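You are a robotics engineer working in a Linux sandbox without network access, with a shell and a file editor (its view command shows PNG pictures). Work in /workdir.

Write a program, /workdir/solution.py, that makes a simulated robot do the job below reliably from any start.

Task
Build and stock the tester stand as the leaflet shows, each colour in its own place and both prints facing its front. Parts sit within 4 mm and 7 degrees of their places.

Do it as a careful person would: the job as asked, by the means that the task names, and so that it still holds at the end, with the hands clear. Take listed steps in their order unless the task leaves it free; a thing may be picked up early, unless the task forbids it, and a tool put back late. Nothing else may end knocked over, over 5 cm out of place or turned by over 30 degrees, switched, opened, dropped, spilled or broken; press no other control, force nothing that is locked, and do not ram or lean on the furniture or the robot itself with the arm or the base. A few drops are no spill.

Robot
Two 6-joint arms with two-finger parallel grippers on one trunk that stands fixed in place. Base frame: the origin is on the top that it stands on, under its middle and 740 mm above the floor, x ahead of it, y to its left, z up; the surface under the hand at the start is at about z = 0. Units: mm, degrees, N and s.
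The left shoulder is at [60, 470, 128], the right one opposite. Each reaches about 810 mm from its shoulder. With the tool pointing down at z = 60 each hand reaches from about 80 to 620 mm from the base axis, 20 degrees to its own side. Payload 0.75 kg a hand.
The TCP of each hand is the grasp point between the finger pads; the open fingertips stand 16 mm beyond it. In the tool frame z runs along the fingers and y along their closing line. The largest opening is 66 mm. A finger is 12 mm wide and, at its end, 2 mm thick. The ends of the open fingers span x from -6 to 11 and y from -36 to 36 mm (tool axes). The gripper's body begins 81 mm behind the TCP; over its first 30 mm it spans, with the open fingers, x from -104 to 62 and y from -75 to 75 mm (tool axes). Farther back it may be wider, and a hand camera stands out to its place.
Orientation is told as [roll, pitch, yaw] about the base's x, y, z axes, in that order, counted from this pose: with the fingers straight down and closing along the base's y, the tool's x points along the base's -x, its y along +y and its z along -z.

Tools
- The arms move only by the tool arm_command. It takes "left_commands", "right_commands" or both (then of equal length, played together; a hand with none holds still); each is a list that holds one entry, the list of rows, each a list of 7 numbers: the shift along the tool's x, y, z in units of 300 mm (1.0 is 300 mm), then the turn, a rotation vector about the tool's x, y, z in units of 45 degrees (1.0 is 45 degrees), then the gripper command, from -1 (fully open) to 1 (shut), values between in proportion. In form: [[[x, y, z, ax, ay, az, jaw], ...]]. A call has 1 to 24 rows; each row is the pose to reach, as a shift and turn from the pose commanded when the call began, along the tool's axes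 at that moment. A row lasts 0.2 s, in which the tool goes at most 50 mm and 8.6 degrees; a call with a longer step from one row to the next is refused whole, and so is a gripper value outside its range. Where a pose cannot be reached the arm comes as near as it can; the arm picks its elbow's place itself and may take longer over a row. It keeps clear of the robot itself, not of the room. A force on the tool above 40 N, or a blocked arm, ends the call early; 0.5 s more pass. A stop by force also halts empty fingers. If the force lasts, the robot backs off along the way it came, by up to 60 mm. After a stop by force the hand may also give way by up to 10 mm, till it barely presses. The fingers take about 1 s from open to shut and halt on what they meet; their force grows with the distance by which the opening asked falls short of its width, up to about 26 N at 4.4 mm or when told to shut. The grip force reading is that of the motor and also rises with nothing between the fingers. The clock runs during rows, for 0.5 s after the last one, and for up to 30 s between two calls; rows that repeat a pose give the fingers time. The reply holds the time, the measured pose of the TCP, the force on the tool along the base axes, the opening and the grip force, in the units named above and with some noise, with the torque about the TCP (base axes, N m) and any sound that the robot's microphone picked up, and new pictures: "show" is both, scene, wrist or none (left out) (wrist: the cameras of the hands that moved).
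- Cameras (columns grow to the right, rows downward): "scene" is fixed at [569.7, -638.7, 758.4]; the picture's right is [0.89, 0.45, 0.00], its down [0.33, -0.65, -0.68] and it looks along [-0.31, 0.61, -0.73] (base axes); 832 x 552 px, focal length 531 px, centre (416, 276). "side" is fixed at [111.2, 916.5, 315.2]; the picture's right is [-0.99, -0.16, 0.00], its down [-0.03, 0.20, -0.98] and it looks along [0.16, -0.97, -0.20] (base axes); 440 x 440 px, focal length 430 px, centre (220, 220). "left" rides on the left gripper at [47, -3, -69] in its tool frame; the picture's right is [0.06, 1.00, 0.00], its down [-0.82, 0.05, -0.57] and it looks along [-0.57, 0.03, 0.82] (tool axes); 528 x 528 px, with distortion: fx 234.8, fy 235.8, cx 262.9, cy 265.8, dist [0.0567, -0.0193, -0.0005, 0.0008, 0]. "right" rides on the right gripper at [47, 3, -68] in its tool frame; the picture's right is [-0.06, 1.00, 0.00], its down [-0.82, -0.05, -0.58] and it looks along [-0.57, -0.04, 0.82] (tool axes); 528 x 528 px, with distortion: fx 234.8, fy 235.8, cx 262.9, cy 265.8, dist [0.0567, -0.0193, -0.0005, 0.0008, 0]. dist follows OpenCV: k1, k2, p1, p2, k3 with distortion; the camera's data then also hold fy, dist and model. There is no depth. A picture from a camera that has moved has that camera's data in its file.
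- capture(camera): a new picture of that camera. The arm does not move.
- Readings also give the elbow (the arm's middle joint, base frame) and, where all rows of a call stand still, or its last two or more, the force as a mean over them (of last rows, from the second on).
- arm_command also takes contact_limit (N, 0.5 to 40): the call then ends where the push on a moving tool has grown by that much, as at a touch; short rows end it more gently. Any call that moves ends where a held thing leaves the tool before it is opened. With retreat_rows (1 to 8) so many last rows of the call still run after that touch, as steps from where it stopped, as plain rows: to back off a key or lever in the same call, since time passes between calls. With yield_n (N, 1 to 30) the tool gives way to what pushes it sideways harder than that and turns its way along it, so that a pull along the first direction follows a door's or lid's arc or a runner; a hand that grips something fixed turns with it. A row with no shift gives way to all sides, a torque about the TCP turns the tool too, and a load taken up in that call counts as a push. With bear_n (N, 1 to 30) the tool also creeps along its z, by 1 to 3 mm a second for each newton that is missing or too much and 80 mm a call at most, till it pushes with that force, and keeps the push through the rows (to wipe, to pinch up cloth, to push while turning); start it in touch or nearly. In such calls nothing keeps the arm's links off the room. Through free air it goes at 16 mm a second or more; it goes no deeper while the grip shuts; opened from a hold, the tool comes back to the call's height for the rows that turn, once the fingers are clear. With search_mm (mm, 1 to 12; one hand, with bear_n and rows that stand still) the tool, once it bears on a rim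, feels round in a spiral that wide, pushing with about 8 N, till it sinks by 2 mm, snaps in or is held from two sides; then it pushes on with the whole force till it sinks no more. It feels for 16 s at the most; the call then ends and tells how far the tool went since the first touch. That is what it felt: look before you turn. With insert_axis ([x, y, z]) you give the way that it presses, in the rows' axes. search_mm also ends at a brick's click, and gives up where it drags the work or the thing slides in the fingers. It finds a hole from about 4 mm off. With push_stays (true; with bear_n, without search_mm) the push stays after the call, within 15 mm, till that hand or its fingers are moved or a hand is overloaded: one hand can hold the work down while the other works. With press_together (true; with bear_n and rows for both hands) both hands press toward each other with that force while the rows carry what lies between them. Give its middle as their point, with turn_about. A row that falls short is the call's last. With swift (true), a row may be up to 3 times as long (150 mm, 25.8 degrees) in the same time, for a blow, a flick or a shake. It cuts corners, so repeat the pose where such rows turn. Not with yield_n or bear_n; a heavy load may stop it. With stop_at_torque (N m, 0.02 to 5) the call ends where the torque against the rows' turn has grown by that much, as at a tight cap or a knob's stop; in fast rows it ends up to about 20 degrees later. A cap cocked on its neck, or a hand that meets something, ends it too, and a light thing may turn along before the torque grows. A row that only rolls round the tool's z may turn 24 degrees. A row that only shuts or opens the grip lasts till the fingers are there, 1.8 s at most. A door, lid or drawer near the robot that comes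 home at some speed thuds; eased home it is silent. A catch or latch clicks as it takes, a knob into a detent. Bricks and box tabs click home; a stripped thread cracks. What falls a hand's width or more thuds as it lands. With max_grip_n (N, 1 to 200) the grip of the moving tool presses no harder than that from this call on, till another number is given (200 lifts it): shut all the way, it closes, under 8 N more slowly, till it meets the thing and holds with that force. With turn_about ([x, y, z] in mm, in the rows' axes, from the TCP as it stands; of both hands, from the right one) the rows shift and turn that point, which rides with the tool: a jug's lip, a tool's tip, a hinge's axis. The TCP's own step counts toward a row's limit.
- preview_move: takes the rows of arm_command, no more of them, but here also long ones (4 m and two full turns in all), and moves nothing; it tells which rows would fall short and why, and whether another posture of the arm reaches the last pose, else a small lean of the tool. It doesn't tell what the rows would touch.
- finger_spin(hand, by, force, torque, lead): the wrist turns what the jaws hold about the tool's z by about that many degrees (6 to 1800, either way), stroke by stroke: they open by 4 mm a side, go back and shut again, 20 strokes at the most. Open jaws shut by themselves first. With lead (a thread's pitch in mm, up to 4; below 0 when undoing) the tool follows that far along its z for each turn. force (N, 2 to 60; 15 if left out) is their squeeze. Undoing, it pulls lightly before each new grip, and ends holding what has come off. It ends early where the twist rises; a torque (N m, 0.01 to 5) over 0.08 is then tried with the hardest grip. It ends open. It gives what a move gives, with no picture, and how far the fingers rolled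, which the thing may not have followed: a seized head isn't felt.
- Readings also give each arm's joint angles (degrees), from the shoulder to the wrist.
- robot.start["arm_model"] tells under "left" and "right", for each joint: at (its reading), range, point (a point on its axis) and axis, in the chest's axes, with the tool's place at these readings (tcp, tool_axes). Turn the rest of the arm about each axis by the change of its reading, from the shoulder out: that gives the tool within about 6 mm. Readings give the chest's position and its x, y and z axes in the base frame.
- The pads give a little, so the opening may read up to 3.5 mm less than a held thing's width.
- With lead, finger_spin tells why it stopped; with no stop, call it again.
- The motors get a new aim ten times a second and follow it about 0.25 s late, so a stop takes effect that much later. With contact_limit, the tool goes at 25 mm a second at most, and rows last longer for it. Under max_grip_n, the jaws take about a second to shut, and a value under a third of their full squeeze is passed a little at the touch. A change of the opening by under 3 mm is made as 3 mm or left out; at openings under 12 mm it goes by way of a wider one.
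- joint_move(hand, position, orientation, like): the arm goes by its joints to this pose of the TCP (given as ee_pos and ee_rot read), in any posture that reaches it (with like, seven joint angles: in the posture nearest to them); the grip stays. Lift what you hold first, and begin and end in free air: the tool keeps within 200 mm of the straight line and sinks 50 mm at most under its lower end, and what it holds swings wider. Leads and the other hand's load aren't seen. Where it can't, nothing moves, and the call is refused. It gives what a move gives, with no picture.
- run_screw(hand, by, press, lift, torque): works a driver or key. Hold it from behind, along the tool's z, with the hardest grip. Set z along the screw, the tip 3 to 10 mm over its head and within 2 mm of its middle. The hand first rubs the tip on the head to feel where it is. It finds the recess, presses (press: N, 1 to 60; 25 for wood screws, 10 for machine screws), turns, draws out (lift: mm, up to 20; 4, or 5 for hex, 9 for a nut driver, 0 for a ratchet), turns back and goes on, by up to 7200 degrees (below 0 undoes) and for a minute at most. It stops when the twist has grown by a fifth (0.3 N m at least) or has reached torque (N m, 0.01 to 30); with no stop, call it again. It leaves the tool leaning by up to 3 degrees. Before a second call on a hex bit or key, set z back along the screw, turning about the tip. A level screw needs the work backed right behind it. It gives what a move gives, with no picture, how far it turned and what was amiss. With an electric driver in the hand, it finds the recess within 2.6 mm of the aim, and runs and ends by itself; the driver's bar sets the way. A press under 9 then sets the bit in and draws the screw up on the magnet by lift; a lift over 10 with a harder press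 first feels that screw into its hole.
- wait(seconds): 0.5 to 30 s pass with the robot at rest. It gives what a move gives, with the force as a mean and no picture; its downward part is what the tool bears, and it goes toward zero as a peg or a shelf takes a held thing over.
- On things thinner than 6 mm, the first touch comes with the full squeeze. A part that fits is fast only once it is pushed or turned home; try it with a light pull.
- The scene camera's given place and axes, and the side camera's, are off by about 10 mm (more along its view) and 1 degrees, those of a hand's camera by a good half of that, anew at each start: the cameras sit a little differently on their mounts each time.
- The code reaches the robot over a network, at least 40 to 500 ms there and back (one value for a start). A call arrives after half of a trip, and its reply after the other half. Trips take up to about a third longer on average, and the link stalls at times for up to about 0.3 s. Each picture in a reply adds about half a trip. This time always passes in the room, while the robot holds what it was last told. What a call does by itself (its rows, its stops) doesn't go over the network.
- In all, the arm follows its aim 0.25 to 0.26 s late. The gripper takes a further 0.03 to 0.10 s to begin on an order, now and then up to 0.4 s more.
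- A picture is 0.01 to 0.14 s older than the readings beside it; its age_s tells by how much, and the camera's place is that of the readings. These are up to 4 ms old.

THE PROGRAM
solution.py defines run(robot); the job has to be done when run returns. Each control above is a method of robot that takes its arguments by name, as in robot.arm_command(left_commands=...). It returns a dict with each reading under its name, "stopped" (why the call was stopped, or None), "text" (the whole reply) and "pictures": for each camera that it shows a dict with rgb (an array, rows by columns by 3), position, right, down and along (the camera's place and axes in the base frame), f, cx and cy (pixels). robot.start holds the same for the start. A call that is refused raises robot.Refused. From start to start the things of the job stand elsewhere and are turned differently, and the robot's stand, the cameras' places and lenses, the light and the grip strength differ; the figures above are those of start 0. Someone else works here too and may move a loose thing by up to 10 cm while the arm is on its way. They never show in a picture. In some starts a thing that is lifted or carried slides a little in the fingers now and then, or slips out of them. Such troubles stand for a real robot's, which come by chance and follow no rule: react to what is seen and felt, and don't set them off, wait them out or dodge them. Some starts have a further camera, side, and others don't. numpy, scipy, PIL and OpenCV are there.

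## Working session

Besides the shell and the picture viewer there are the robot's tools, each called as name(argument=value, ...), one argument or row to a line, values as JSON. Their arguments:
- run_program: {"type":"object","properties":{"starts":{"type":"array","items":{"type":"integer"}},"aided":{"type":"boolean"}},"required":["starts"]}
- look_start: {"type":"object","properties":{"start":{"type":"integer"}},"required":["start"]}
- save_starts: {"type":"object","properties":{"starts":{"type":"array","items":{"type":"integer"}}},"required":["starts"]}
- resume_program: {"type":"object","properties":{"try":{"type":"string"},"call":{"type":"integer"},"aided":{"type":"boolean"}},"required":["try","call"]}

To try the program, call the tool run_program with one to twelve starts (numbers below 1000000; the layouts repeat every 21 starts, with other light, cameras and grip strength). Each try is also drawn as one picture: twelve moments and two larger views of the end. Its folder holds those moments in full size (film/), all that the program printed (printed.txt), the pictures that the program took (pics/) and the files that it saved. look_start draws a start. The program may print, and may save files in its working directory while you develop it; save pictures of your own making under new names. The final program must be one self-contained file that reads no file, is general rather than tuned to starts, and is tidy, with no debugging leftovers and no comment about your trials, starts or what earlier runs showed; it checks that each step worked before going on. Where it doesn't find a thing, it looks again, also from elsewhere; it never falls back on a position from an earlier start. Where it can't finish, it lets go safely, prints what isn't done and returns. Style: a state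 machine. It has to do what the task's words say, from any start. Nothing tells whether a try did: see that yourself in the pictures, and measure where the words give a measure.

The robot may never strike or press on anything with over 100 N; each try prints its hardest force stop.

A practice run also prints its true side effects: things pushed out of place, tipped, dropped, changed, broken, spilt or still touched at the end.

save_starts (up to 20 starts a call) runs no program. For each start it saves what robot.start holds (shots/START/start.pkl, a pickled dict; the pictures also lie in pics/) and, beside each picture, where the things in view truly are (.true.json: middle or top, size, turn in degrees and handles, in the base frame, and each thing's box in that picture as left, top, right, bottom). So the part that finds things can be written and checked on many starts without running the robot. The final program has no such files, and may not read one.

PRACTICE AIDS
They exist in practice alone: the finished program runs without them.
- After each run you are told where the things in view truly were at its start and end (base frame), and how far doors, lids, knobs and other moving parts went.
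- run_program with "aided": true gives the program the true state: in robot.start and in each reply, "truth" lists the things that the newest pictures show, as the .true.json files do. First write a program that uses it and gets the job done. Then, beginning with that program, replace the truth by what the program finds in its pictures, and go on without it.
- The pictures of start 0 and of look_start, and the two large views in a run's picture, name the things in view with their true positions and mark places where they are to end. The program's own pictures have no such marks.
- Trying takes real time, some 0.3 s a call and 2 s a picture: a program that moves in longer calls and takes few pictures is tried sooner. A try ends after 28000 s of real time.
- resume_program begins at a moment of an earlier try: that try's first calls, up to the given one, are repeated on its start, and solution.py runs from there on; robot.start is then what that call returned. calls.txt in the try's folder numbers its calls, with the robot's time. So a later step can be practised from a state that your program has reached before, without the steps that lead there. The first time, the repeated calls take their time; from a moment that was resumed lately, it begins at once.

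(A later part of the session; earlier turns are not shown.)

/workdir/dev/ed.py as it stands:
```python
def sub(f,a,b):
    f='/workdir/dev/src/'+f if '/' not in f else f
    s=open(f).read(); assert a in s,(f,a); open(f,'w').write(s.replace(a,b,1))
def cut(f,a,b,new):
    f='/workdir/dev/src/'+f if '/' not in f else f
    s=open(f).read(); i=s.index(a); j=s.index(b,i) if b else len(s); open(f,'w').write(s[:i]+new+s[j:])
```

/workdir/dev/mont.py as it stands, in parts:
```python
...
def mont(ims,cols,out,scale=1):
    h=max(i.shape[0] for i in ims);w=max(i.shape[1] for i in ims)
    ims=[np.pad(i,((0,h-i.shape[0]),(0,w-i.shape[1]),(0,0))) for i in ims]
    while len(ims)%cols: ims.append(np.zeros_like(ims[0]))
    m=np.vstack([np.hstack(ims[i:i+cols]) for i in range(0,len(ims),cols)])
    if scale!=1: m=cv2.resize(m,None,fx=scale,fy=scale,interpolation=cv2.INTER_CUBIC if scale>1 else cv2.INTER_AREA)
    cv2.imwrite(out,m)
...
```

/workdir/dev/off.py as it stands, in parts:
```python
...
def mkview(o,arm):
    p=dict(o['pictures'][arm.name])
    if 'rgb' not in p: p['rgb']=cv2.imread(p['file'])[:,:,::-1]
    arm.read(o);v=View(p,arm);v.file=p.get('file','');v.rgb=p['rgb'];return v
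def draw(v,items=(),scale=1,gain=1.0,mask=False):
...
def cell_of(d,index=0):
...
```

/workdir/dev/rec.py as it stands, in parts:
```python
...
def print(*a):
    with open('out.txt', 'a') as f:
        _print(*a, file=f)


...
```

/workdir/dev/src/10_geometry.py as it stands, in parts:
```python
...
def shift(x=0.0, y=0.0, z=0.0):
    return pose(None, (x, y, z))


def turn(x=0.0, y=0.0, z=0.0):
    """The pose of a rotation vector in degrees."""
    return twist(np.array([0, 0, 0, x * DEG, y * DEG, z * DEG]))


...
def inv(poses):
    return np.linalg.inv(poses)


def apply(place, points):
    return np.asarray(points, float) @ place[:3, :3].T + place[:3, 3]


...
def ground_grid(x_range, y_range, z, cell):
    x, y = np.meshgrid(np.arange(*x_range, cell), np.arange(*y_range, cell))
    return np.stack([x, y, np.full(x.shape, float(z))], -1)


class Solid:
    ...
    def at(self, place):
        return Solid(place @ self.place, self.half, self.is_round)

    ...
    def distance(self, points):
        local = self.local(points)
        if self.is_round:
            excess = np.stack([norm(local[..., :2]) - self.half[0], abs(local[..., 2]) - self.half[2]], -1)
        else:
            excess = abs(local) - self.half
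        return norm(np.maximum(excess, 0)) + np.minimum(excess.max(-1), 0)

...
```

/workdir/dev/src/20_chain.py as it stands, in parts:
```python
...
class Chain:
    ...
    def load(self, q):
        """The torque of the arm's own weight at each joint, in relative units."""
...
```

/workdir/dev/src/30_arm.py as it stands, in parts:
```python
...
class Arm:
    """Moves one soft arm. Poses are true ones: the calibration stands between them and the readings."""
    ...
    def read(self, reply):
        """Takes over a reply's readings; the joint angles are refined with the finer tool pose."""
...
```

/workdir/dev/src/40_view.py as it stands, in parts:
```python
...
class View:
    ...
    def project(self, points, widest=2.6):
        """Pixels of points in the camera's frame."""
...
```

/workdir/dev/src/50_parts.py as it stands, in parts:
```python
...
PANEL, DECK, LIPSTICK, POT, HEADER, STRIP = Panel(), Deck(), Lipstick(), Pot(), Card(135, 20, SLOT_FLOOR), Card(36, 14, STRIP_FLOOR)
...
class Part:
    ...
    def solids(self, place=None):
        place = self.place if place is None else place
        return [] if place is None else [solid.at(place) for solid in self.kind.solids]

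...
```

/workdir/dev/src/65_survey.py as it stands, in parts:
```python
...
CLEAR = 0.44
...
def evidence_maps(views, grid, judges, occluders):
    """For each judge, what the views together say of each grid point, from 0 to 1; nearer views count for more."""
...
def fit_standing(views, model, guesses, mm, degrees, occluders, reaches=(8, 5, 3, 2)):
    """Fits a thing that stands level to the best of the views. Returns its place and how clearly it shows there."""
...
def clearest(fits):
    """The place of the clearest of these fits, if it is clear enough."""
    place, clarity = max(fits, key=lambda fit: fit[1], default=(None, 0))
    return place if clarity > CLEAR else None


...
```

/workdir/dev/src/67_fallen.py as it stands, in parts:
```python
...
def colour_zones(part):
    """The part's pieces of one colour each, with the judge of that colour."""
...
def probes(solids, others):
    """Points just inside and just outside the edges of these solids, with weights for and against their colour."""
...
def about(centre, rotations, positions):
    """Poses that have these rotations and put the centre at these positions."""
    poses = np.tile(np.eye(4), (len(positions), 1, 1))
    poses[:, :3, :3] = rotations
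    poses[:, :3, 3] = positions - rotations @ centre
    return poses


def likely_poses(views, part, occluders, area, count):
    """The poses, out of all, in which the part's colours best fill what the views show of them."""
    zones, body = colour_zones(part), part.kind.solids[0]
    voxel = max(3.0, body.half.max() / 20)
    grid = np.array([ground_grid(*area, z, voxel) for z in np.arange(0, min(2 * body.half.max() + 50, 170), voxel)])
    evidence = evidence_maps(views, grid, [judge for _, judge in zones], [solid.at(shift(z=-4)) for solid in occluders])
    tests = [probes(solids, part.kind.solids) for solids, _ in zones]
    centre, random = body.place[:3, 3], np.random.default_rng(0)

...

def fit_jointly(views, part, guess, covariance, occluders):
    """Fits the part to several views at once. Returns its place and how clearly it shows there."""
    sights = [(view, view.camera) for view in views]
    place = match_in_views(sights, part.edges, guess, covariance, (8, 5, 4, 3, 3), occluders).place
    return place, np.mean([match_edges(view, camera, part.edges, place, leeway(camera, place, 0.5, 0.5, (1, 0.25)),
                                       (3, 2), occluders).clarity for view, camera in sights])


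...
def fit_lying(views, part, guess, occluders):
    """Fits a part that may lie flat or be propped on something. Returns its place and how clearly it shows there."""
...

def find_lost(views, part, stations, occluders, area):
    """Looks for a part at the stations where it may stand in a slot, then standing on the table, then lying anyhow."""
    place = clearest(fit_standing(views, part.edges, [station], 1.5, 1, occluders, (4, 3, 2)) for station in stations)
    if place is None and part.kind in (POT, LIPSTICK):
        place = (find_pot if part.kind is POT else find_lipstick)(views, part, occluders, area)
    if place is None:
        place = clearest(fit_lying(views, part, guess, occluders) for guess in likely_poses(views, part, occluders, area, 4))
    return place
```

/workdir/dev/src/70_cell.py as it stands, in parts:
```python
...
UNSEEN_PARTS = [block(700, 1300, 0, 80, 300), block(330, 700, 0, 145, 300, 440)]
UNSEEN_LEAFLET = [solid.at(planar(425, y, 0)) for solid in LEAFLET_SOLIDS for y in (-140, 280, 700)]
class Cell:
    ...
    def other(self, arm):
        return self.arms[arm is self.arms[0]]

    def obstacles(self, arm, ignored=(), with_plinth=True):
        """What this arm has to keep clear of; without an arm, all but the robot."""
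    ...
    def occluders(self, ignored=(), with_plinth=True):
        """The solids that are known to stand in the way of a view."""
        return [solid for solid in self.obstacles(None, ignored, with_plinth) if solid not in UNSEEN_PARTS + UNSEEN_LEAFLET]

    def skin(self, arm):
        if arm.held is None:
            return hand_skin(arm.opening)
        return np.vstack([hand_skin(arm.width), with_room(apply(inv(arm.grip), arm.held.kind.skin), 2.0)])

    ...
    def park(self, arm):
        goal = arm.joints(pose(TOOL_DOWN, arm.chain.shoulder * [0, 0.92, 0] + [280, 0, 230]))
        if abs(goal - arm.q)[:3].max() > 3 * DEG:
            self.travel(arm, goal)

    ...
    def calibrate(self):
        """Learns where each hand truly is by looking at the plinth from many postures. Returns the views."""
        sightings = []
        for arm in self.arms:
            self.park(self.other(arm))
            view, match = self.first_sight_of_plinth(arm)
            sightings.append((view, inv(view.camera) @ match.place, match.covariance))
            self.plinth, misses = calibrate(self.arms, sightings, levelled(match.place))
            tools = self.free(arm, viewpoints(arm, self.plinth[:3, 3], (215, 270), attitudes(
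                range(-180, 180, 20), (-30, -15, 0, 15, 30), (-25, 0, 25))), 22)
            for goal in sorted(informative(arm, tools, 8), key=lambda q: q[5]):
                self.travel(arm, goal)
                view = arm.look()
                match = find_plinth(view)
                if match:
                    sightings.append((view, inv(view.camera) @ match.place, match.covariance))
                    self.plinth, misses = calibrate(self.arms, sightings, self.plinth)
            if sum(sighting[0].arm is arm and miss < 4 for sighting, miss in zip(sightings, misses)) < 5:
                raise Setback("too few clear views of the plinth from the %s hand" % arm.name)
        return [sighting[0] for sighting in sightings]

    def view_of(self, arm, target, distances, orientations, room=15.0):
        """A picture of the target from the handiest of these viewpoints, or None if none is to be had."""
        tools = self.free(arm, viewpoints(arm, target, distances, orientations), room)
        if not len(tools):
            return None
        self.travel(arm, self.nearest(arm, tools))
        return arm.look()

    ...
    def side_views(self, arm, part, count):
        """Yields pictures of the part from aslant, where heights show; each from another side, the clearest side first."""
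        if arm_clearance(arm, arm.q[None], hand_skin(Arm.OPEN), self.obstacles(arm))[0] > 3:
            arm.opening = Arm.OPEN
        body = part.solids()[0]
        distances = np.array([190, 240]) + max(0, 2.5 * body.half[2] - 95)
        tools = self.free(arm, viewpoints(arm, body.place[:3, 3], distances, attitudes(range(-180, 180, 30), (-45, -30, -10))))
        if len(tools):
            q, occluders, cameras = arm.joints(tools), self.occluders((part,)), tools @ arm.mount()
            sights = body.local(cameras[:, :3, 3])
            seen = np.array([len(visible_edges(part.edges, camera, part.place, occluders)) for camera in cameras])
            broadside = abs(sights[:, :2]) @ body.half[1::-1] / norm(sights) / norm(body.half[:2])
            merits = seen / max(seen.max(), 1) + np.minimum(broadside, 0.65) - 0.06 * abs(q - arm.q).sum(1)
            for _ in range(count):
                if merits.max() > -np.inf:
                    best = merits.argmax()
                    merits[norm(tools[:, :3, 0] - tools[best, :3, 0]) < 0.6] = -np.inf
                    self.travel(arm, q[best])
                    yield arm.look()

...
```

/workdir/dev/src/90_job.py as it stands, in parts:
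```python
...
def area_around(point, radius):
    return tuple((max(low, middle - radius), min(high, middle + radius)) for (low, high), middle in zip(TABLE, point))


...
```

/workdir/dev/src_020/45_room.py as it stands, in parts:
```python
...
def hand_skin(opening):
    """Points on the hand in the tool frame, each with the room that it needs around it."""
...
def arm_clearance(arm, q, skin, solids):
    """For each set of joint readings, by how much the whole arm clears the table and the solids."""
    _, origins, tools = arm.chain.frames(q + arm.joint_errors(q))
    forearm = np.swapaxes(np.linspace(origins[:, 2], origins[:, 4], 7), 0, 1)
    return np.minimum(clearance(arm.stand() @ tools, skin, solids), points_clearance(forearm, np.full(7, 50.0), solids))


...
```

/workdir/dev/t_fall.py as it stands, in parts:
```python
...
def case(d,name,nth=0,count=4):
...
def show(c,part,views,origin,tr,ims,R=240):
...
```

run_program(
  starts=[43,44,45,46],
  aided=true,
)

```text
start 43: the program ran to its end; ended at 1561 s after 549 calls; force stops 1, the hardest at 46 N; side effects: none; picture: runs/021_start43/film.png
truly, at the start (base frame, mm): tester plinth middle [275.0, 40.0, 11.0], turned -13.0 degrees; side panel middle [166.0, 340.0, 38.0], turned -90.0 degrees; side panel middle [166.0, 260.0, 38.0], turned -90.0 degrees; header card middle [331.0, 300.0, 72.0], turned -90.0 degrees; front strip middle [256.0, 300.0, 22.0], turned -90.0 degrees; lipstick deck middle [361.0, -197.0, 17.0], turned -89.0 degrees; beige lipstick middle [188.0, -279.0, 37.0], turned 98.0 degrees; pink lipstick middle [278.0, -224.0, 37.0], turned -51.0 degrees; orange lipstick middle [227.0, -307.0, 37.0], turned 58.0 degrees; red lipstick middle [103.0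, 58.0, 37.0], turned 70.0 degrees; purple lipstick middle [71.0, -131.0, 37.0], turned -102.0 degrees; brown lipstick middle [162.0, -88.0, 37.0], turned 88.0 degrees; green balm pot middle [454.0, -348.0, 14.0], turned 123.0 degrees; yellow balm pot middle [141.0, -186.0, 14.0], turned -1.0 degrees; blue balm pot middle [309.0, -386.0, 14.0], turned -37.0 degrees; leaflet middle [538.0, -24.0, 133.0], turned -89.0 degrees
truly, at the end (base frame, mm): tester plinth middle [274.0, 41.0, 11.0], turned -13.0 degrees; side panel middle [181.0, 286.0, 19.0], turned 71.0 degrees; side panel middle [177.0, 81.0, 40.0], turned 167.0 degrees; header card middle [331.0, 300.0, 72.0], turned -90.0 degrees; front strip middle [256.0, 300.0, 22.0], turned -90.0 degrees; lipstick deck middle [361.0, -197.0, 17.0], turned -89.0 degrees; beige lipstick middle [188.0, -279.0, 37.0], turned 98.0 degrees; pink lipstick middle [278.0, -224.0, 37.0], turned -51.0 degrees; orange lipstick middle [227.0, -307.0, 37.0], turned 58.0 degrees; red lipstick middle [103.0, 58.0, 37.0], turned 70.0 degrees; purple lipstick middle [71.0, -131.0, 37.0], turned -102.0 degrees; brown lipstick middle [162.0, -88.0, 37.0], turned 88.0 degrees; green balm pot middle [454.0, -348.0, 14.0], turned 123.0 degrees; yellow balm pot middle [141.0, -186.0, 14.0], turned -1.0 degrees; blue balm pot middle [309.0, -386.0, 14.0], turned -37.0 degrees; round overcap middle [268.0, 582.0, 15.0], turned -90.0 degrees
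calls 550 pictures 221 cpu 214 t 1560.9

start 44: the program ran to its end; ended at 1531 s after 522 calls; force stops 0; side effects: none; picture: runs/021_start44/film.png
truly, at the start (base frame, mm): tester plinth middle [329.0, 58.0, 11.0], turned -94.0 degrees; side panel middle [266.0, 340.0, 38.0], turned -90.0 degrees; side panel middle [266.0, 260.0, 38.0], turned -90.0 degrees; header card middle [431.0, 300.0, 72.0], turned -90.0 degrees; front strip middle [356.0, 300.0, 22.0], turned -90.0 degrees; lipstick deck middle [438.0, -210.0, 17.0], turned -91.0 degrees; beige lipstick middle [442.0, 26.0, 37.0], turned -160.0 degrees; pink lipstick middle [143.0, 142.0, 37.0], turned 25.0 degrees; orange lipstick middle [215.0, 165.0, 37.0], turned 22.0 degrees; red lipstick middle [477.0, 148.0, 37.0], turned 103.0 degrees; purple lipstick middle [286.0, -135.0, 37.0], turned 88.0 degrees; brown lipstick middle [159.0, 40.0, 37.0], turned -118.0 degrees; green balm pot middle [304.0, -327.0, 14.0], turned -167.0 degrees; yellow balm pot middle [515.0, -366.0, 14.0], turned 15.0 degrees; blue balm pot middle [292.0, -396.0, 14.0], turned -65.0 degrees; wooden rest middle [438.0, -210.0, 7.0], turned -91.0 degrees
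truly, at the end (base frame, mm): tester plinth middle [329.0, 58.0, 11.0], turned -94.0 degrees; side panel middle [301.0, 283.0, 19.0], turned -112.0 degrees; side panel middle [339.0, -48.0, 40.0], turned 86.0 degrees; header card middle [431.0, 300.0, 72.0], turned -90.0 degrees; front strip middle [356.0, 300.0, 22.0], turned -90.0 degrees; lipstick deck middle [438.0, -210.0, 17.0], turned -91.0 degrees; beige lipstick middle [442.0, 26.0, 37.0], turned -160.0 degrees; pink lipstick middle [143.0, 142.0, 37.0], turned 25.0 degrees; orange lipstick middle [215.0, 165.0, 37.0], turned 22.0 degrees; red lipstick middle [477.0, 148.0, 37.0], turned 103.0 degrees; purple lipstick middle [286.0, -135.0, 37.0], turned 88.0 degrees; brown lipstick middle [159.0, 40.0, 37.0], turned -118.0 degrees; green balm pot middle [304.0, -327.0, 14.0], turned -167.0 degrees; yellow balm pot middle [515.0, -366.0, 14.0], turned 15.0 degrees; blue balm pot middle [292.0, -396.0, 14.0], turned -65.0 degrees; round overcap middle [256.0, 577.0, 15.0], turned -90.0 degrees
calls 523 pictures 212 cpu 212 t 1531.3

start 45: the program ran to its end; ended at 1397 s after 420 calls; force stops 0; side effects: none; picture: runs/021_start45/film.png
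truly, at the start (base frame, mm): tester plinth middle [360.0, -1.0, 11.0], turned -19.0 degrees; side panel middle [266.0, 290.0, 38.0], turned -90.0 degrees; side panel middle [266.0, 210.0, 38.0], turned -90.0 degrees; header card middle [431.0, 250.0, 72.0], turned -90.0 degrees; front strip middle [356.0, 250.0, 22.0], turned -90.0 degrees; lipstick deck middle [454.0, -267.0, 17.0], turned -85.0 degrees; beige lipstick middle [345.0, -189.0, 37.0], turned -158.0 degrees; pink lipstick middle [298.0, -274.0, 37.0], turned -11.0 degrees; orange lipstick middle [238.0, -468.0, 37.0], turned -129.0 degrees; red lipstick middle [174.0, 37.0, 37.0], turned -169.0 degrees; purple lipstick middle [294.0, -156.0, 37.0], turned 98.0 degrees; brown lipstick middle [119.0, -155.0, 37.0], turned -173.0 degrees; green balm pot middle [550.0, -425.0, 14.0], turned -110.0 degrees; yellow balm pot middle [288.0, -220.0, 14.0], turned 116.0 degrees; blue balm pot middle [241.0, -317.0, 14.0], turned -65.0 degrees; wooden rest middle [454.0, -267.0, 7.0], turned -85.0 degrees
truly, at the end (base frame, mm): tester plinth middle [360.0, -1.0, 11.0], turned -19.0 degrees; side panel middle [266.0, 290.0, 38.0], turned -90.0 degrees; side panel middle [315.0, 75.0, 25.0], turned -2.0 degrees; header card middle [431.0, 250.0, 72.0], turned -90.0 degrees; front strip middle [356.0, 250.0, 22.0], turned -90.0 degrees; lipstick deck middle [454.0, -267.0, 17.0], turned -85.0 degrees; beige lipstick middle [345.0, -189.0, 37.0], turned -158.0 degrees; pink lipstick middle [298.0, -274.0, 37.0], turned -11.0 degrees; orange lipstick middle [238.0, -468.0, 37.0], turned -129.0 degrees; red lipstick middle [174.0, 37.0, 37.0], turned -169.0 degrees; purple lipstick middle [294.0, -156.0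, 37.0], turned 98.0 degrees; brown lipstick middle [119.0, -155.0, 37.0], turned -173.0 degrees; green balm pot middle [550.0, -425.0, 14.0], turned -110.0 degrees; yellow balm pot middle [288.0, -220.0, 14.0], turned 116.0 degrees; blue balm pot middle [241.0, -317.0, 14.0], turned -65.0 degrees; round overcap middle [312.0, 531.0, 15.0], turned -90.0 degrees
calls 421 pictures 169 cpu 168 t 1396.5

start 46: the program ran to its end; ended at 1460 s after 487 calls; force stops 0; side effects: none; picture: runs/021_start46/film.png
truly, at the start (base frame, mm): tester plinth middle [161.0, 20.0, 11.0], turned 82.0 degrees; side panel middle [216.0, 340.0, 38.0], turned -90.0 degrees; side panel middle [216.0, 260.0, 38.0], turned -90.0 degrees; header card middle [381.0, 300.0, 72.0], turned -90.0 degrees; front strip middle [306.0, 300.0, 22.0], turned -90.0 degrees; lipstick deck middle [375.0, -210.0, 17.0], turned -88.0 degrees; beige lipstick middle [488.0, -399.0, 37.0], turned 58.0 degrees; pink lipstick middle [160.0, -195.0, 37.0], turned -90.0 degrees; orange lipstick middle [299.0, 32.0, 37.0], turned 29.0 degrees; red lipstick middle [178.0, -241.0, 37.0], turned -101.0 degrees; purple lipstick middle [159.0, -337.0, 37.0], turned 145.0 degrees; brown lipstick middle [300.0, -149.0, 37.0], turned 28.0 degrees; green balm pot middle [58.0, -190.0, 14.0], turned 25.0 degrees; yellow balm pot middle [317.0, -405.0, 14.0], turned -136.0 degrees; blue balm pot middle [280.0, -258.0, 14.0], turned 106.0 degrees; leaflet middle [574.0, 24.0, 133.0], turned -87.0 degrees
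truly, at the end (base frame, mm): tester plinth middle [161.0, 20.0, 11.0], turned 82.0 degrees; side panel middle [216.0, 340.0, 38.0], turned -90.0 degrees; side panel middle [244.0, 172.0, 11.0], turned 90.0 degrees; header card middle [381.0, 300.0, 72.0], turned -90.0 degrees; front strip middle [306.0, 300.0, 22.0], turned -90.0 degrees; lipstick deck middle [375.0, -210.0, 17.0], turned -88.0 degrees; beige lipstick middle [488.0, -399.0, 37.0], turned 58.0 degrees; pink lipstick middle [160.0, -195.0, 37.0], turned -90.0 degrees; orange lipstick middle [299.0, 32.0, 37.0], turned 29.0 degrees; red lipstick middle [178.0, -241.0, 37.0], turned -101.0 degrees; purple lipstick middle [159.0, -337.0, 37.0], turned 145.0 degrees; brown lipstick middle [300.0, -149.0, 37.0], turned 28.0 degrees; green balm pot middle [58.0, -190.0, 14.0], turned 25.0 degrees; yellow balm pot middle [317.0, -405.0, 14.0], turned -136.0 degrees; blue balm pot middle [280.0, -258.0, 14.0], turned 106.0 degrees; round overcap middle [262.0, 581.0, 15.0], turned -90.0 degrees
calls 488 pictures 198 cpu 233 t 1460.0
```

```bash
cd /workdir && for s in 43 44 45 46; do echo "--- $s"; grep -n -A14 "staged" runs/021_start$s/out.txt | cut -c1-210 | head -22; done
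```

```text
--- 43
21:carry: staged drop of the second side panel
22- lost 4 None [([181.0, 286.0, 19.0], 90), ([177.0, 81.0, 40.0], 0)]
23- lost 4 None [([181.0, 286.0, 19.0], 90), ([177.0, 81.0, 40.0], 0)]
24- lost 4 None [([181.0, 286.0, 19.0], 90), ([177.0, 81.0, 40.0], 0)]
25- lost 4 None [([181.0, 286.0, 19.0], 90), ([177.0, 81.0, 40.0], 0)]
26- lost 4 None [([181.0, 286.0, 19.0], 90), ([177.0, 81.0, 40.0], 0)]
27-  cpu search 18
28-search: the second side panel is not to be found
29- lost 4 None [([181.0, 286.0, 19.0], 90), ([177.0, 81.0, 40.0], 0)]
30- lost 4 None [([181.0, 286.0, 19.0], 90), ([177.0, 81.0, 40.0], 0)]
31- lost 4 None [([181.0, 286.0, 19.0], 90), ([177.0, 81.0, 40.0], 0)]
32- lost 4 None [([181.0, 286.0, 19.0], 90), ([177.0, 81.0, 40.0], 0)]
33- lost 4 (array([279.9, 273.8,  82.5]), array([0.23, 0.96, 0.17])) [([181.0, 286.0, 19.0], 90), ([177.0, 81.0, 40.0], 0)]
34- lost 4 None [([181.0, 286.0, 19.0], 90), ([177.0, 81.0, 40.0], 0)]
35-  cpu search 25
--- 44
21:carry: staged drop of the second side panel
22- lost 4 None [([301.0, 283.0, 19.0], 90), ([339.0, -48.0, 40.0], 0)]
23- lost 4 None [([301.0, 283.0, 19.0], 90), ([339.0, -48.0, 40.0], 0)]
24- lost 4 None [([301.0, 283.0, 19.0], 90), ([339.0, -48.0, 40.0], 0)]
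25- lost 4 None [([301.0, 283.0, 19.0], 90), ([339.0, -48.0, 40.0], 0)]
26- lost 4 None [([301.0, 283.0, 19.0], 90), ([339.0, -48.0, 40.0], 0)]
27-  cpu search 15
28-search: the second side panel is not to be found
29- lost 4 None [([301.0, 283.0, 19.0], 90), ([339.0, -48.0, 40.0], 0)]
30- lost 4 None [([301.0, 283.0, 19.0], 90), ([339.0, -48.0, 40.0], 0)]
31- lost 4 None [([301.0, 283.0, 19.0], 90), ([339.0, -48.0, 40.0], 0)]
32- lost 4 None [([301.0, 283.0, 19.0], 90), ([339.0, -48.0, 40.0], 0)]
33- lost 4 (array([354. , 331.5,  83.2]), array([-0.11, -0.99,  0.07])) [([301.0, 283.0, 19.0], 90), ([339.0, -48.0, 40.0], 0)]
34- lost 4 None [([301.0, 283.0, 19.0], 90), ([339.0, -48.0, 40.0], 0)]
35-  cpu search 25
--- 45
9:carry: staged drop of the first side panel
10- lost 4 None [([266.0, 290.0, 38.0], 0), ([315.0, 75.0, 25.0], 90)]
11- lost 4 None [([266.0, 290.0, 38.0], 0), ([315.0, 75.0, 25.0], 90)]
12- lost 4 None [([266.0, 290.0, 38.0], 0), ([315.0, 75.0, 25.0], 90)]
13- lost 4 (array([267.5, 291.2,  39.8]), array([ 0., -0., -1.])) [([266.0, 290.0, 38.0], 0), ([315.0, 75.0, 25.0], 90)]
14- lost 4 None [([266.0, 290.0, 38.0], 0), ([315.0, 75.0, 25.0], 90)]
15- lost 4 None [([266.0, 290.0, 38.0], 0), ([315.0, 75.0, 25.0], 90)]
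16-  cpu search 23
17-search: the first side panel is not to be found
18- lost 4 None [([266.0, 290.0, 38.0], 0), ([315.0, 75.0, 25.0], 90)]
19- lost 4 None [([266.0, 290.0, 38.0], 0), ([315.0, 75.0, 25.0], 90)]
20- lost 4 None [([266.0, 290.0, 38.0], 0), ([315.0, 75.0, 25.0], 90)]
21- lost 4 None [([266.0, 290.0, 38.0], 0), ([315.0, 75.0, 25.0], 90)]
22- lost 4 None [([266.0, 290.0, 38.0], 0), ([315.0, 75.0, 25.0], 90)]
23-  cpu search 21
--- 46
9:carry: staged drop of the first side panel
10- lost 4 None [([216.0, 340.0, 38.0], 0), ([244.0, 172.0, 11.0], 103)]
11- lost 4 None [([216.0, 340.0, 38.0], 0), ([244.0, 172.0, 11.0], 103)]
12- lost 4 None [([216.0, 340.0, 38.0], 0), ([244.0, 172.0, 11.0], 103)]
13- lost 4 None [([216.0, 340.0, 38.0], 0), ([244.0, 172.0, 11.0], 103)]
14- lost 4 None [([216.0, 340.0, 38.0], 0), ([244.0, 172.0, 11.0], 103)]
15-  cpu search 19
16-search: the first side panel is not to be found
17- lost 4 None [([216.0, 340.0, 38.0], 0), ([244.0, 172.0, 11.0], 103)]
18- lost 4 None [([216.0, 340.0, 38.0], 0), ([244.0, 172.0, 11.0], 103)]
19- lost 4 None [([216.0, 340.0, 38.0], 0), ([244.0, 172.0, 11.0], 103)]
20- lost 4 None [([216.0, 340.0, 38.0], 0), ([244.0, 172.0, 11.0], 103)]
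21- lost 4 None [([216.0, 340.0, 38.0], 0), ([244.0, 172.0, 11.0], 103)]
22-  cpu search 20
23-search: the first side panel is not to be found
```

```bash
cd /workdir && cat > /tmp/a.py <<'E'
exec(open('/workdir/dev/t_fall.py').read().split("if __name__")[0])
ims=[]
for d,n,o in [('021_start43','second side panel',(181,286,0)),('021_start44','second side panel',(301,283,0)),('021_start45','first side panel',(315,75,0)),('021_start46','first side panel',(244,172,0))]:
    c,part,views,origin,tr=case(d,n)
    im=[];show(c,part,views,np.array(o),tr,im,160)
    ims+=[draw(v) for v in views]
mont(ims,4,'/workdir/v/a.png',0.6)
E
python3 /tmp/a.py
```

```text
second side panel time 2.6 1.3 [([181.0, 286.0, 19.0], 71.0, 90), ([177.0, 81.0, 40.0], 167.0, 0)]
   [185.23 284.13  17.39] [-1.   -0.02  0.03] -> [182.63 286.01  19.26] [-1. -0. -0.] 0.68
   [263.6  307.72  40.26] [-0.04 -1.    0.  ] -> [261.86 309.39  43.4 ] [-0. -1.  0.] 0.46
   [263.62 309.49  46.96] [-0.04  0.06  1.  ] -> [261.81 312.98  49.68] [-0. -0.  1.] 0.37
second side panel time 2.3 1.0 [([301.0, 283.0, 19.0], -112.0, 90), ([339.0, -48.0, 40.0], 86.0, 0)]
   [289.96 282.11  17.53] [1.   0.04 0.01] -> [289.27 283.06  18.82] [1. 0. 0.] 0.67
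   [291.34 282.46  21.51] [ 0.97  0.13 -0.2 ] -> [289.26 283.06  18.81] [1. 0. 0.] 0.67
   [286.28 288.15  16.34] [-1.    0.04 -0.03] -> [286.59 289.38  23.84] [-0.97  0.17  0.2 ] 0.39
first side panel time 2.2 1.2 [([266.0, 290.0, 38.0], -90.0, 0), ([315.0, 75.0, 25.0], -2.0, 90)]
   [316.53  74.46  24.16] [ 1.    0.03 -0.02] -> [315.81  74.69  24.64] [ 1.  0. -0.] 0.69
   [306.48  71.89  23.88] [ 1.   -0.05 -0.01] -> [304.14  71.71  24.68] [ 1. -0.  0.] 0.64
   [309.42  72.65  28.85] [-0.97 -0.09 -0.23] -> [304.14  71.71  24.69] [-1.  0.  0.] 0.64
first side panel time 2.4 1.2 [([216.0, 340.0, 38.0], -90.0, 0), ([244.0, 172.0, 11.0], 90.0, 103)]
   [243.52 168.05   9.49] [ 0.97  0.03 -0.26] -> [244.16 167.66   8.26] [ 0.98 -0.08 -0.17] 0.56
   [241.61 168.56   2.04] [-1.    0.01 -0.05] -> [240.8  167.11   3.02] [-1. -0. -0.] 0.26
   [250.04 169.6    3.62] [ 1.   -0.01 -0.04] -> [248.14 166.43   3.07] [ 1. -0.  0.] 0.28
```

View /workdir/v/a.png

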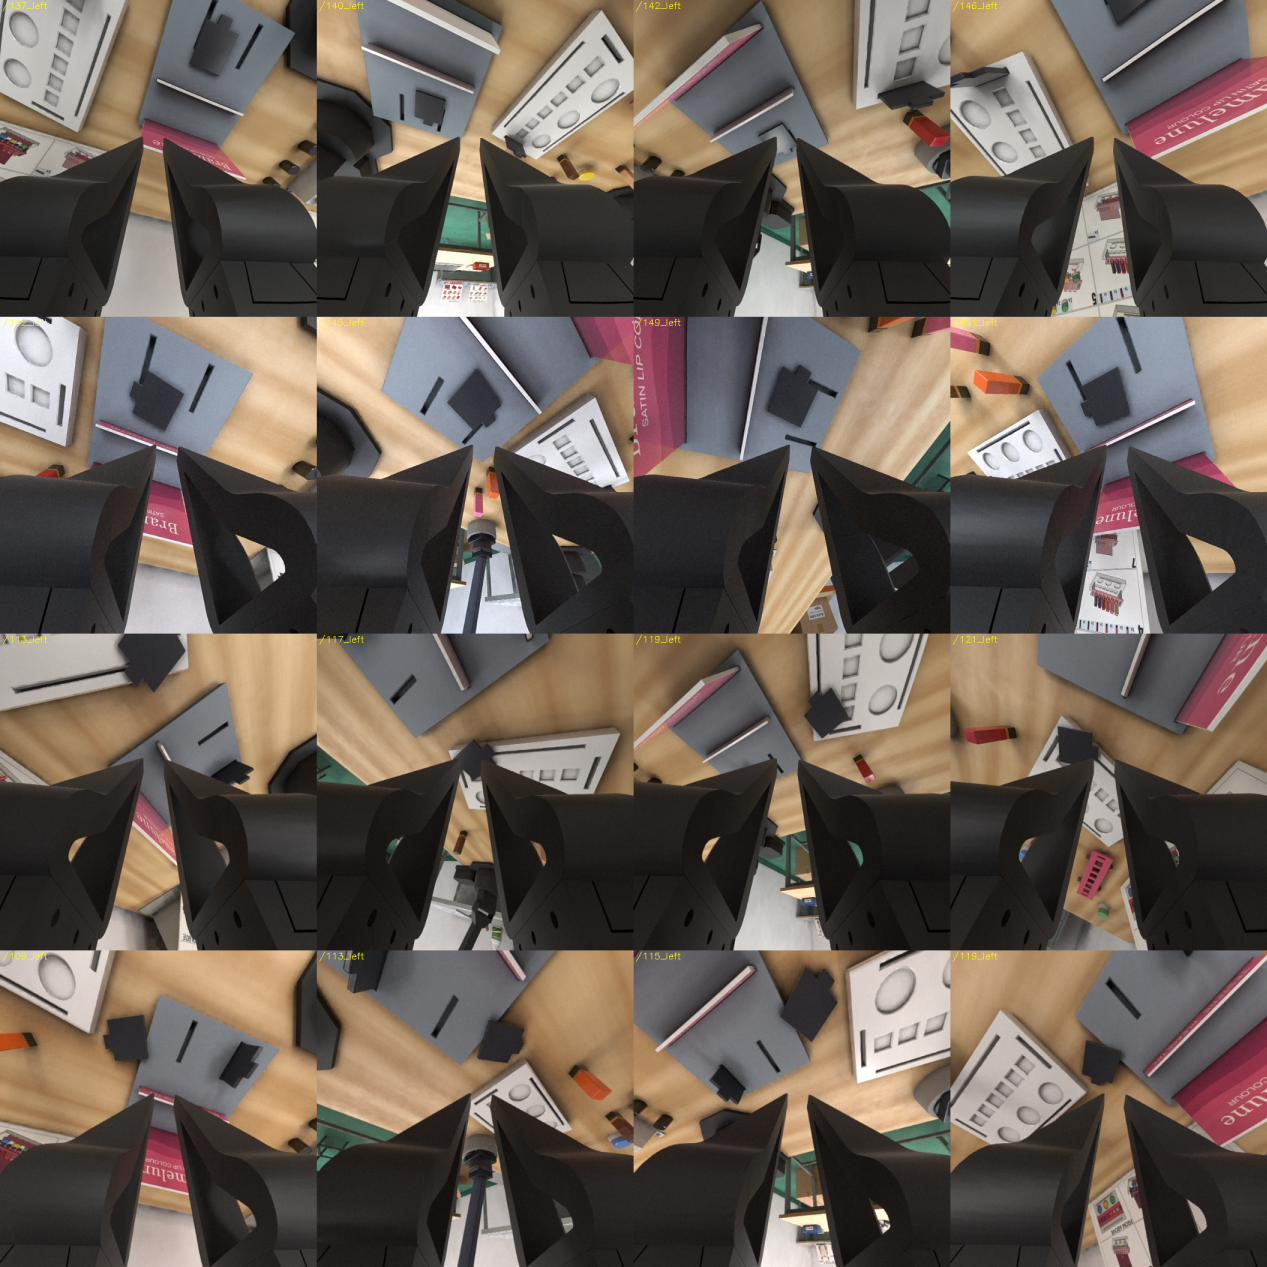

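```bash
cd /workdir && python3 - <<'E'
exec(open('/workdir/dev/ed.py').read())
f='70_cell.py'
sub(f,'''        return [solid for solid in self.obstacles(None, ignored, with_plinth) if solid not in UNSEEN_PARTS + UNSEEN_LEAFLET]
''','''        unseen = self.fixtures.get("unseen parts", []) + UNSEEN_LEAFLET
        return [solid for solid in self.obstacles(None, ignored, with_plinth) if solid not in unseen]
''')
sub(f,'''    def view_of(self''','''    def widen_view(self, arm):
        """Has the empty fingers open with the next move, if there is room for that."""
        if arm_clearance(arm, arm.q[None], hand_skin(Arm.OPEN), self.occluders())[0] > 3:
            arm.opening = Arm.OPEN

    def view_of(self''')
sub(f,'''        if arm_clearance(arm, arm.q[None], hand_skin(Arm.OPEN), self.obstacles(arm))[0] > 3:
            arm.opening = Arm.OPEN
        body''','''        self.widen_view(arm)
        body''')
sub(f,'''                    self.park(self.other(arm))
                    view = self.view_of(arm, target, distances, orientations)''','''                    self.park(self.other(arm))
                    self.widen_view(arm)
                    view = self.view_of(arm, target, distances, orientations)''')
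f='67_fallen.py'
cut(f,'def likely_poses','def fit_jointly','''class ColourVolume:
    """Where in space the views show a part's colours."""

    def __init__(self, views, part, occluders, area):
        self.part, self.zones, self.size = part, colour_zones(part), part.kind.solids[0].half.max()
        self.voxel = max(3.0, self.size / 20)
        self.grid = np.array([ground_grid(*area, z, self.voxel) for z in np.arange(0, min(2 * self.size + 50, 170), self.voxel)])
        self.evidence = evidence_maps(views, self.grid, [judge for _, judge in self.zones],
                                      [solid.at(shift(z=-4)) for solid in occluders])
        self.probes = [probes(solids, part.kind.solids) for solids, _ in self.zones]
        self.random = np.random.default_rng(0)

    def merits(self, poses):
        """For each pose, from 0 to 1, how well the part fills its colours there and no more than these."""
        result = 1.0
        for evidence, (points, weights) in zip(self.evidence, self.probes):
            voxels = (poses[:, :3, :3] @ points.T + (poses[:, :3, 3] - self.grid[0, 0, 0])[..., None]) / self.voxel
            result = result * np.maximum(map_coordinates(evidence, np.moveaxis(voxels, 1, 0)[::-1], order=1) @ weights, 0.01)
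        return result ** (1 / len(self.zones))

    def climbed(self, poses, mm):
        """The poses, each bettered by a few random steps of about this length."""
        centre = self.part.kind.solids[0].place[:3, 3]
        for _ in range(3):
            trials = np.repeat(poses, 12, 0)
            steps = self.random.normal(size=(2, len(trials), 3)) * mm * (np.arange(len(trials)) % 12 > 0)[:, None]
            trials = about(centre, Rotation.from_rotvec(steps[0] / self.size).as_matrix() @ trials[:, :3, :3],
                           trials[:, :3, :3] @ centre + trials[:, :3, 3] + steps[1])
            poses = trials[self.merits(trials).reshape(-1, 12).argmax(1) + 12 * np.arange(len(poses))]
        return poses

    def likely_poses(self, count):
        """The best poses that differ clearly from each other."""
        kind, evidence = self.part.kind, self.evidence[0]
        chances = (evidence - gaussian_filter(evidence, 0.6 * self.size / self.voxel)).clip(0).ravel() ** 2 + 1e-12
        positions = self.grid.reshape(-1, 3)[self.random.choice(len(chances), 12000, p=chances / chances.sum())]
        angles = self.random.uniform(-180, 180, (len(positions), 3))
        angles[::2, :2] = np.round(angles[::2, :2] / 90) * 90
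        poses = about(self.zones[0][0][0].place[:3, 3], Rotation.from_euler("xyz", angles, degrees=True).as_matrix(), positions)
        for kept, mm in ((400, 0.15 * self.size), (150, 4), (60, 2), (60, 1)):
            poses = self.climbed(poses[np.argsort(-self.merits(poses))[:kept]], mm)
        distinct = []
        for place in poses[np.argsort(-self.merits(poses))]:
            skins = [apply(inv(other) @ place, kind.skin) for other in distinct]
            if all(np.min([solid.distance(skin) for solid in kind.solids], 0).max() > 6 + self.size / 12 for skin in skins):
                distinct.append(place)
        return distinct[:count]


''')
cut(f,'def find_lost',None,'''def find_lying(views, part, occluders, area):
    """The place of a part that lies anyhow, if both its colours and its edges show there and nothing else is there."""
    volume, body = ColourVolume(views, part, occluders, area), part.kind.solids[0]
    guesses = volume.likely_poses(3)
    if part.kind is PANEL:
        guesses += [guesses[0] @ body.place @ turn(x=angle) @ inv(body.place) for angle in (90, 180, 270)]
    best, most = None, 0.15
    for guess in guesses:
        place, clarity = fit_lying(views, part, guess, occluders)
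        merit = volume.merits(volume.climbed(place[None], 0.7))[0] * clarity
        overlap = np.min([solid.distance(apply(place, part.kind.skin)) for solid in occluders], 0) < 0.5
        DBG(part,place,clarity,merit,overlap.mean())
        if clarity > CLEAR and merit > most and overlap.mean() < 0.6:
            best, most = place, merit
    return best


def find_lost(views, part, stations, occluders, area):
    """Looks for a part at the stations where it may stand in a slot, then standing on the table, then lying anyhow."""
    place = clearest(fit_standing(views, part.edges, [station], 1.5, 1, occluders, (4, 3, 2)) for station in stations)
    if place is None and part.kind in (POT, LIPSTICK):
        place = (find_pot if part.kind is POT else find_lipstick)(views, part, occluders, area)
    return find_lying(views, part, occluders, area) if place is None else place
''')
E
cat > dev/t_fall.py <<'E'
exec(open('/workdir/dev/off.py').read())
def DBG(part,f,cl,m,ov):
    ctr=np.mean([part.kind.skin.min(0),part.kind.skin.max(0)],0);print('    ',apply(f,ctr).round(1),f[2,:3],'cl %.2f col %.2f merit %.2f ov %.2f'%(cl,m/max(cl,.01),m,ov))
def case(d,name,nth=0,count=4):
    c,log,notes=cell_of('runs/'+d)
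    idx=[i for i,o in enumerate(log) if o['tag']=='search '+name and o['pictures']][nth:nth+count]
    part=[p for p in c.parts if p.name==name][0]
    seats=[n for n in notes if n['kind']=='seated']
    for p in c.parts:
        if p is part: break
        p.place=([n['guess'] for n in seats if n['name']==p.name] or [c.plinth@p.seat])[-1]
    origin=part.place[:3,3].copy();part.place=None
    views=[mkview(log[i],a) for i in idx for a in c.arms if a.name in log[i]['pictures']]
    tr=[t for t in log[idx[0]].get('truth',[]) if t['name'] in name]
    return c,part,views,origin,tr
def show(c,part,views,origin,tr,ims,R=160):
    t0=time.time();occ=c.occluders((part,))
    print(part.name,[(t['centre'],t['yaw'],t['tilt']) for t in tr])
    f=find_lying(views,part,occ,area_around(origin,R))
    print('  time',round(time.time()-t0,1))
    ims+=[draw(v,[(part.edges,f)] if f is not None else []) for v in views[:2]]
if __name__=='__main__':
    ims=[]
    for d,n,o,k in [('021_start43','second side panel',(181,286,0),0),('021_start43','second side panel',(300,286,0),36),('021_start44','second side panel',(301,283,0),0),('021_start44','second side panel',(401,283,0),36),('021_start45','first side panel',(315,75,0),0),('021_start45','first side panel',(315,300,0),12),('021_start46','first side panel',(244,172,0),0),('020_start28','lipstick deck',(449,-193,0),0)]:
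        c,part,views,origin,tr=case(d,n,k)
        show(c,part,views,np.array(o),tr,ims)
E
python3 dev/t_fall.py
```

```text
second side panel [([181.0, 286.0, 19.0], 71.0, 90), ([177.0, 81.0, 40.0], 167.0, 0)]
     [182.6 286.   19.3] [-1. -0. -0.] cl 0.68 col 0.48 merit 0.33 ov 0.50
     [261.9 309.4  43.4] [-0. -1.  0.] cl 0.46 col 0.53 merit 0.25 ov 0.27
     [261.8 313.   49.7] [-0. -0.  1.] cl 0.37 col 0.53 merit 0.20 ov 0.24
     [189.6 290.   19.1] [-1.  0.  0.] cl 0.42 col 0.47 merit 0.20 ov 0.50
     [194.6 286.2  19.3] [-1.  0.  0.] cl 0.53 col 0.45 merit 0.24 ov 0.50
     [193.1 277.   29.6] [-1.   -0.06  0.02] cl 0.46 col 0.36 merit 0.17 ov 0.00
  time 4.3
second side panel [([181.0, 286.0, 19.0], 71.0, 90), ([177.0, 81.0, 40.0], 167.0, 0)]
     [282.2 284.2  79. ] [0.29 0.95 0.09] cl 0.00 col 0.00 merit 0.00 ov 0.00
     [279.7 303.6  73.7] [-0.3   0.38  0.88] cl 0.00 col 0.00 merit 0.00 ov 0.00
     [280.2 294.5  76.7] [-0.32 -0.9   0.29] cl 0.00 col 0.00 merit 0.00 ov 0.00
     [280.4 278.8  72.7] [ 0.29  0.09 -0.95] cl 0.00 col 0.00 merit 0.00 ov 0.00
     [282.1 272.3  77.9] [ 0.29 -0.95 -0.09] cl 0.00 col 0.00 merit 0.00 ov 0.00
     [283.8 277.7  84.2] [ 0.29 -0.09  0.95] cl 0.00 col 0.00 merit 0.00 ov 0.00
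  time 2.2
second side panel [([301.0, 283.0, 19.0], -112.0, 90), ([339.0, -48.0, 40.0], 86.0, 0)]
     [289.3 283.1  18.8] [1. 0. 0.] cl 0.67 col 0.81 merit 0.54 ov 0.50
     [289.3 283.1  18.8] [-1. -0.  0.] cl 0.67 col 0.81 merit 0.54 ov 0.50
     [287.4 289.5  18.8] [-1.  0.  0.] cl 0.44 col 0.71 merit 0.31 ov 0.50
     [295.9 288.3  18.8] [ 1.  0. -0.] cl 0.56 col 0.71 merit 0.39 ov 0.50
     [290.7 295.   18.8] [ 1. -0. -0.] cl 0.53 col 0.68 merit 0.36 ov 0.50
     [284.  289.8  18.8] [ 1. -0.  0.] cl 0.50 col 0.70 merit 0.35 ov 0.50
  time 4.8
second side panel [([301.0, 283.0, 19.0], -112.0, 90), ([339.0, -48.0, 40.0], 86.0, 0)]
     [352.6 326.2  60.7] [-0.07  0.07  1.  ] cl 0.45 col 0.79 merit 0.35 ov 0.00
     [352.5 335.3  68.6] [-0.11 -0.97 -0.23] cl 0.51 col 0.78 merit 0.39 ov 0.03
     [352.4 331.5  65.9] [-0.1   0.96 -0.25] cl 0.45 col 0.77 merit 0.35 ov 0.03
     [353.1 322.6  61.9] [-0.06  1.   -0.03] cl 0.45 col 0.73 merit 0.33 ov 0.00
     [354.1 328.7  50.1] [-0. -0. -1.] cl 0.52 col 0.78 merit 0.40 ov 0.10
     [352.8 335.5  63.2] [-0.07 -0.99  0.07] cl 0.51 col 0.77 merit 0.39 ov 0.00
  time 3.0
first side panel [([266.0, 290.0, 38.0], -90.0, 0), ([315.0, 75.0, 25.0], -2.0, 90)]
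     [315.8  74.7  24.6] [ 1.  0. -0.] cl 0.69 col 0.71 merit 0.49 ov 0.42
     [304.1  71.7  24.7] [ 1. -0.  0.] cl 0.64 col 0.70 merit 0.44 ov 0.45
     [304.1  71.7  24.7] [-1.  0.  0.] cl 0.64 col 0.68 merit 0.44 ov 0.45
     [308.5  79.   24.7] [ 1. -0.  0.] cl 0.57 col 0.64 merit 0.36 ov 0.39
     [304.1  71.7  24.7] [ 1. -0.  0.] cl 0.64 col 0.70 merit 0.44 ov 0.45
     [311.5  67.4  24.6] [ 1.  0. -0.] cl 0.66 col 0.65 merit 0.43 ov 0.45
  time 4.3
first side panel [([266.0, 290.0, 38.0], -90.0, 0), ([315.0, 75.0, 25.0], -2.0, 90)]
     [269.5 293.9  42.1] [ 0.02  0.01 -1.  ] cl 0.40 col 0.65 merit 0.26 ov 0.35
     [270.9 298.3  49.7] [-0.  0. -1.] cl 0.39 col 0.66 merit 0.26 ov 0.15
     [267.9 292.3  33.5] [ 0.  0. -1.] cl 0.51 col 0.48 merit 0.24 ov 0.56
     [274.7 292.4  44.3] [-0. -1. -0.] cl 0.36 col 0.33 merit 0.12 ov 0.37
     [266.9 289.7  34. ] [0. 0. 1.] cl 0.00 col 0.00 merit 0.00 ov 0.87
     [261.4 293.7  47.4] [0.02 1.   0.01] cl 0.39 col 0.50 merit 0.19 ov 0.31
  time 4.1
first side panel [([216.0, 340.0, 38.0], -90.0, 0), ([244.0, 172.0, 11.0], 90.0, 103)]
     [244.2 167.7   8.3] [ 0.98 -0.08 -0.17] cl 0.56 col 0.71 merit 0.40 ov 0.06
     [240.8 167.1   3. ] [-1. -0. -0.] cl 0.26 col 0.70 merit 0.18 ov 0.00
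     [248.1 166.4   3.1] [ 1. -0.  0.] cl 0.28 col 0.72 merit 0.20 ov 0.00
     [247.  175.5   9.7] [ 0.99 -0.14  0.08] cl 0.46 col 0.62 merit 0.28 ov 0.08
     [239.  178.3  10.5] [0.98 0.08 0.15] cl 0.48 col 0.55 merit 0.27 ov 0.15
     [236.2 170.4   8.4] [ 0.99  0.13 -0.1 ] cl 0.38 col 0.58 merit 0.22 ov 0.06
  time 4.6
lipstick deck [([449.0, -193.0, 17.0], -96.0, 0)]
     [ 446.9 -191.4   17.3] [-0.  0.  1.] cl 0.72 col 0.69 merit 0.50 ov 0.09
     [ 446.9 -191.4   17.3] [ 0. -0.  1.] cl 0.72 col 0.70 merit 0.50 ov 0.09
     [ 448.6 -175.2   17.5] [ 0. -0.  1.] cl 0.51 col 0.59 merit 0.30 ov 0.08
  time 1.8
```

```bash
cd /workdir && cat > /tmp/a.py <<'E'
exec(open('/workdir/dev/t_fall.py').read().split("if __name__")[0])
DBG=lambda *a:0
c,part,views,origin,tr=case('021_start44','second side panel')
print(origin)
f=find_lying(views,part,c.occluders((part,)),area_around((301,283,0),160));print(f)
ims=[]
for v in views:
    u=v.project(apply(inv(v.camera)@f,[(0,0,30)]))[0]
    im=draw(v,[(part.edges,f)],3,1.6);x,y=(u*3).astype(int);ims.append(im[max(0,y-200):y+200,max(0,x-200):x+200])
mont(ims,4,'/workdir/v/b.png',0.8)
log=load('runs/021_start44');print([(i,t['centre'],t['yaw']) for i,o in enumerate(log) if o['tag'] and o['tag'].startswith('search') for t in o.get('truth',[]) if t['tilt']>45][::30])
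E
python3 /tmp/a.py; grep survey runs/021_start44/out.txt
```

```text
[254.04 340.83   4.  ]
[[  0.    -0.99  -0.12 293.43]
 [  0.     0.12  -0.99 316.8 ]
 [  1.     0.     0.    18.79]
 [  0.     0.     0.     1.  ]]
[(109, [301.0, 283.0, 19.0], -112.0), (139, [301.0, 283.0, 19.0], -112.0), (169, [301.0, 283.0, 19.0], -112.0), (199, [301.0, 283.0, 19.0], -112.0), (229, [301.0, 283.0, 19.0], -112.0), (259, [301.0, 283.0, 19.0], -112.0), (289, [301.0, 283.0, 19.0], -112.0), (319, [301.0, 283.0, 19.0], -112.0), (349, [301.0, 283.0, 19.0], -112.0), (379, [301.0, 283.0, 19.0], -112.0), (409, [301.0, 283.0, 19.0], -112.0), (439, [301.0, 283.0, 19.0], -112.0), (469, [301.0, 283.0, 19.0], -112.0), (499, [301.0, 283.0, 19.0], -112.0)]
  cpu survey 29
survey call 71 [('fir', 254, 261), ('sec', 254, 341), ('lip', 428, -209), ('bei', 431, 27), ('pin', 131, 141), ('ora', 203, 165), ('red', 464, 149), ('pur', 275, -134), ('bro', 148, 40), ('gre', 294, -327), ('yel', 505, -365), ('blu', 282, -396), ('hea', 419, 301), ('fro', 344, 301)]
```

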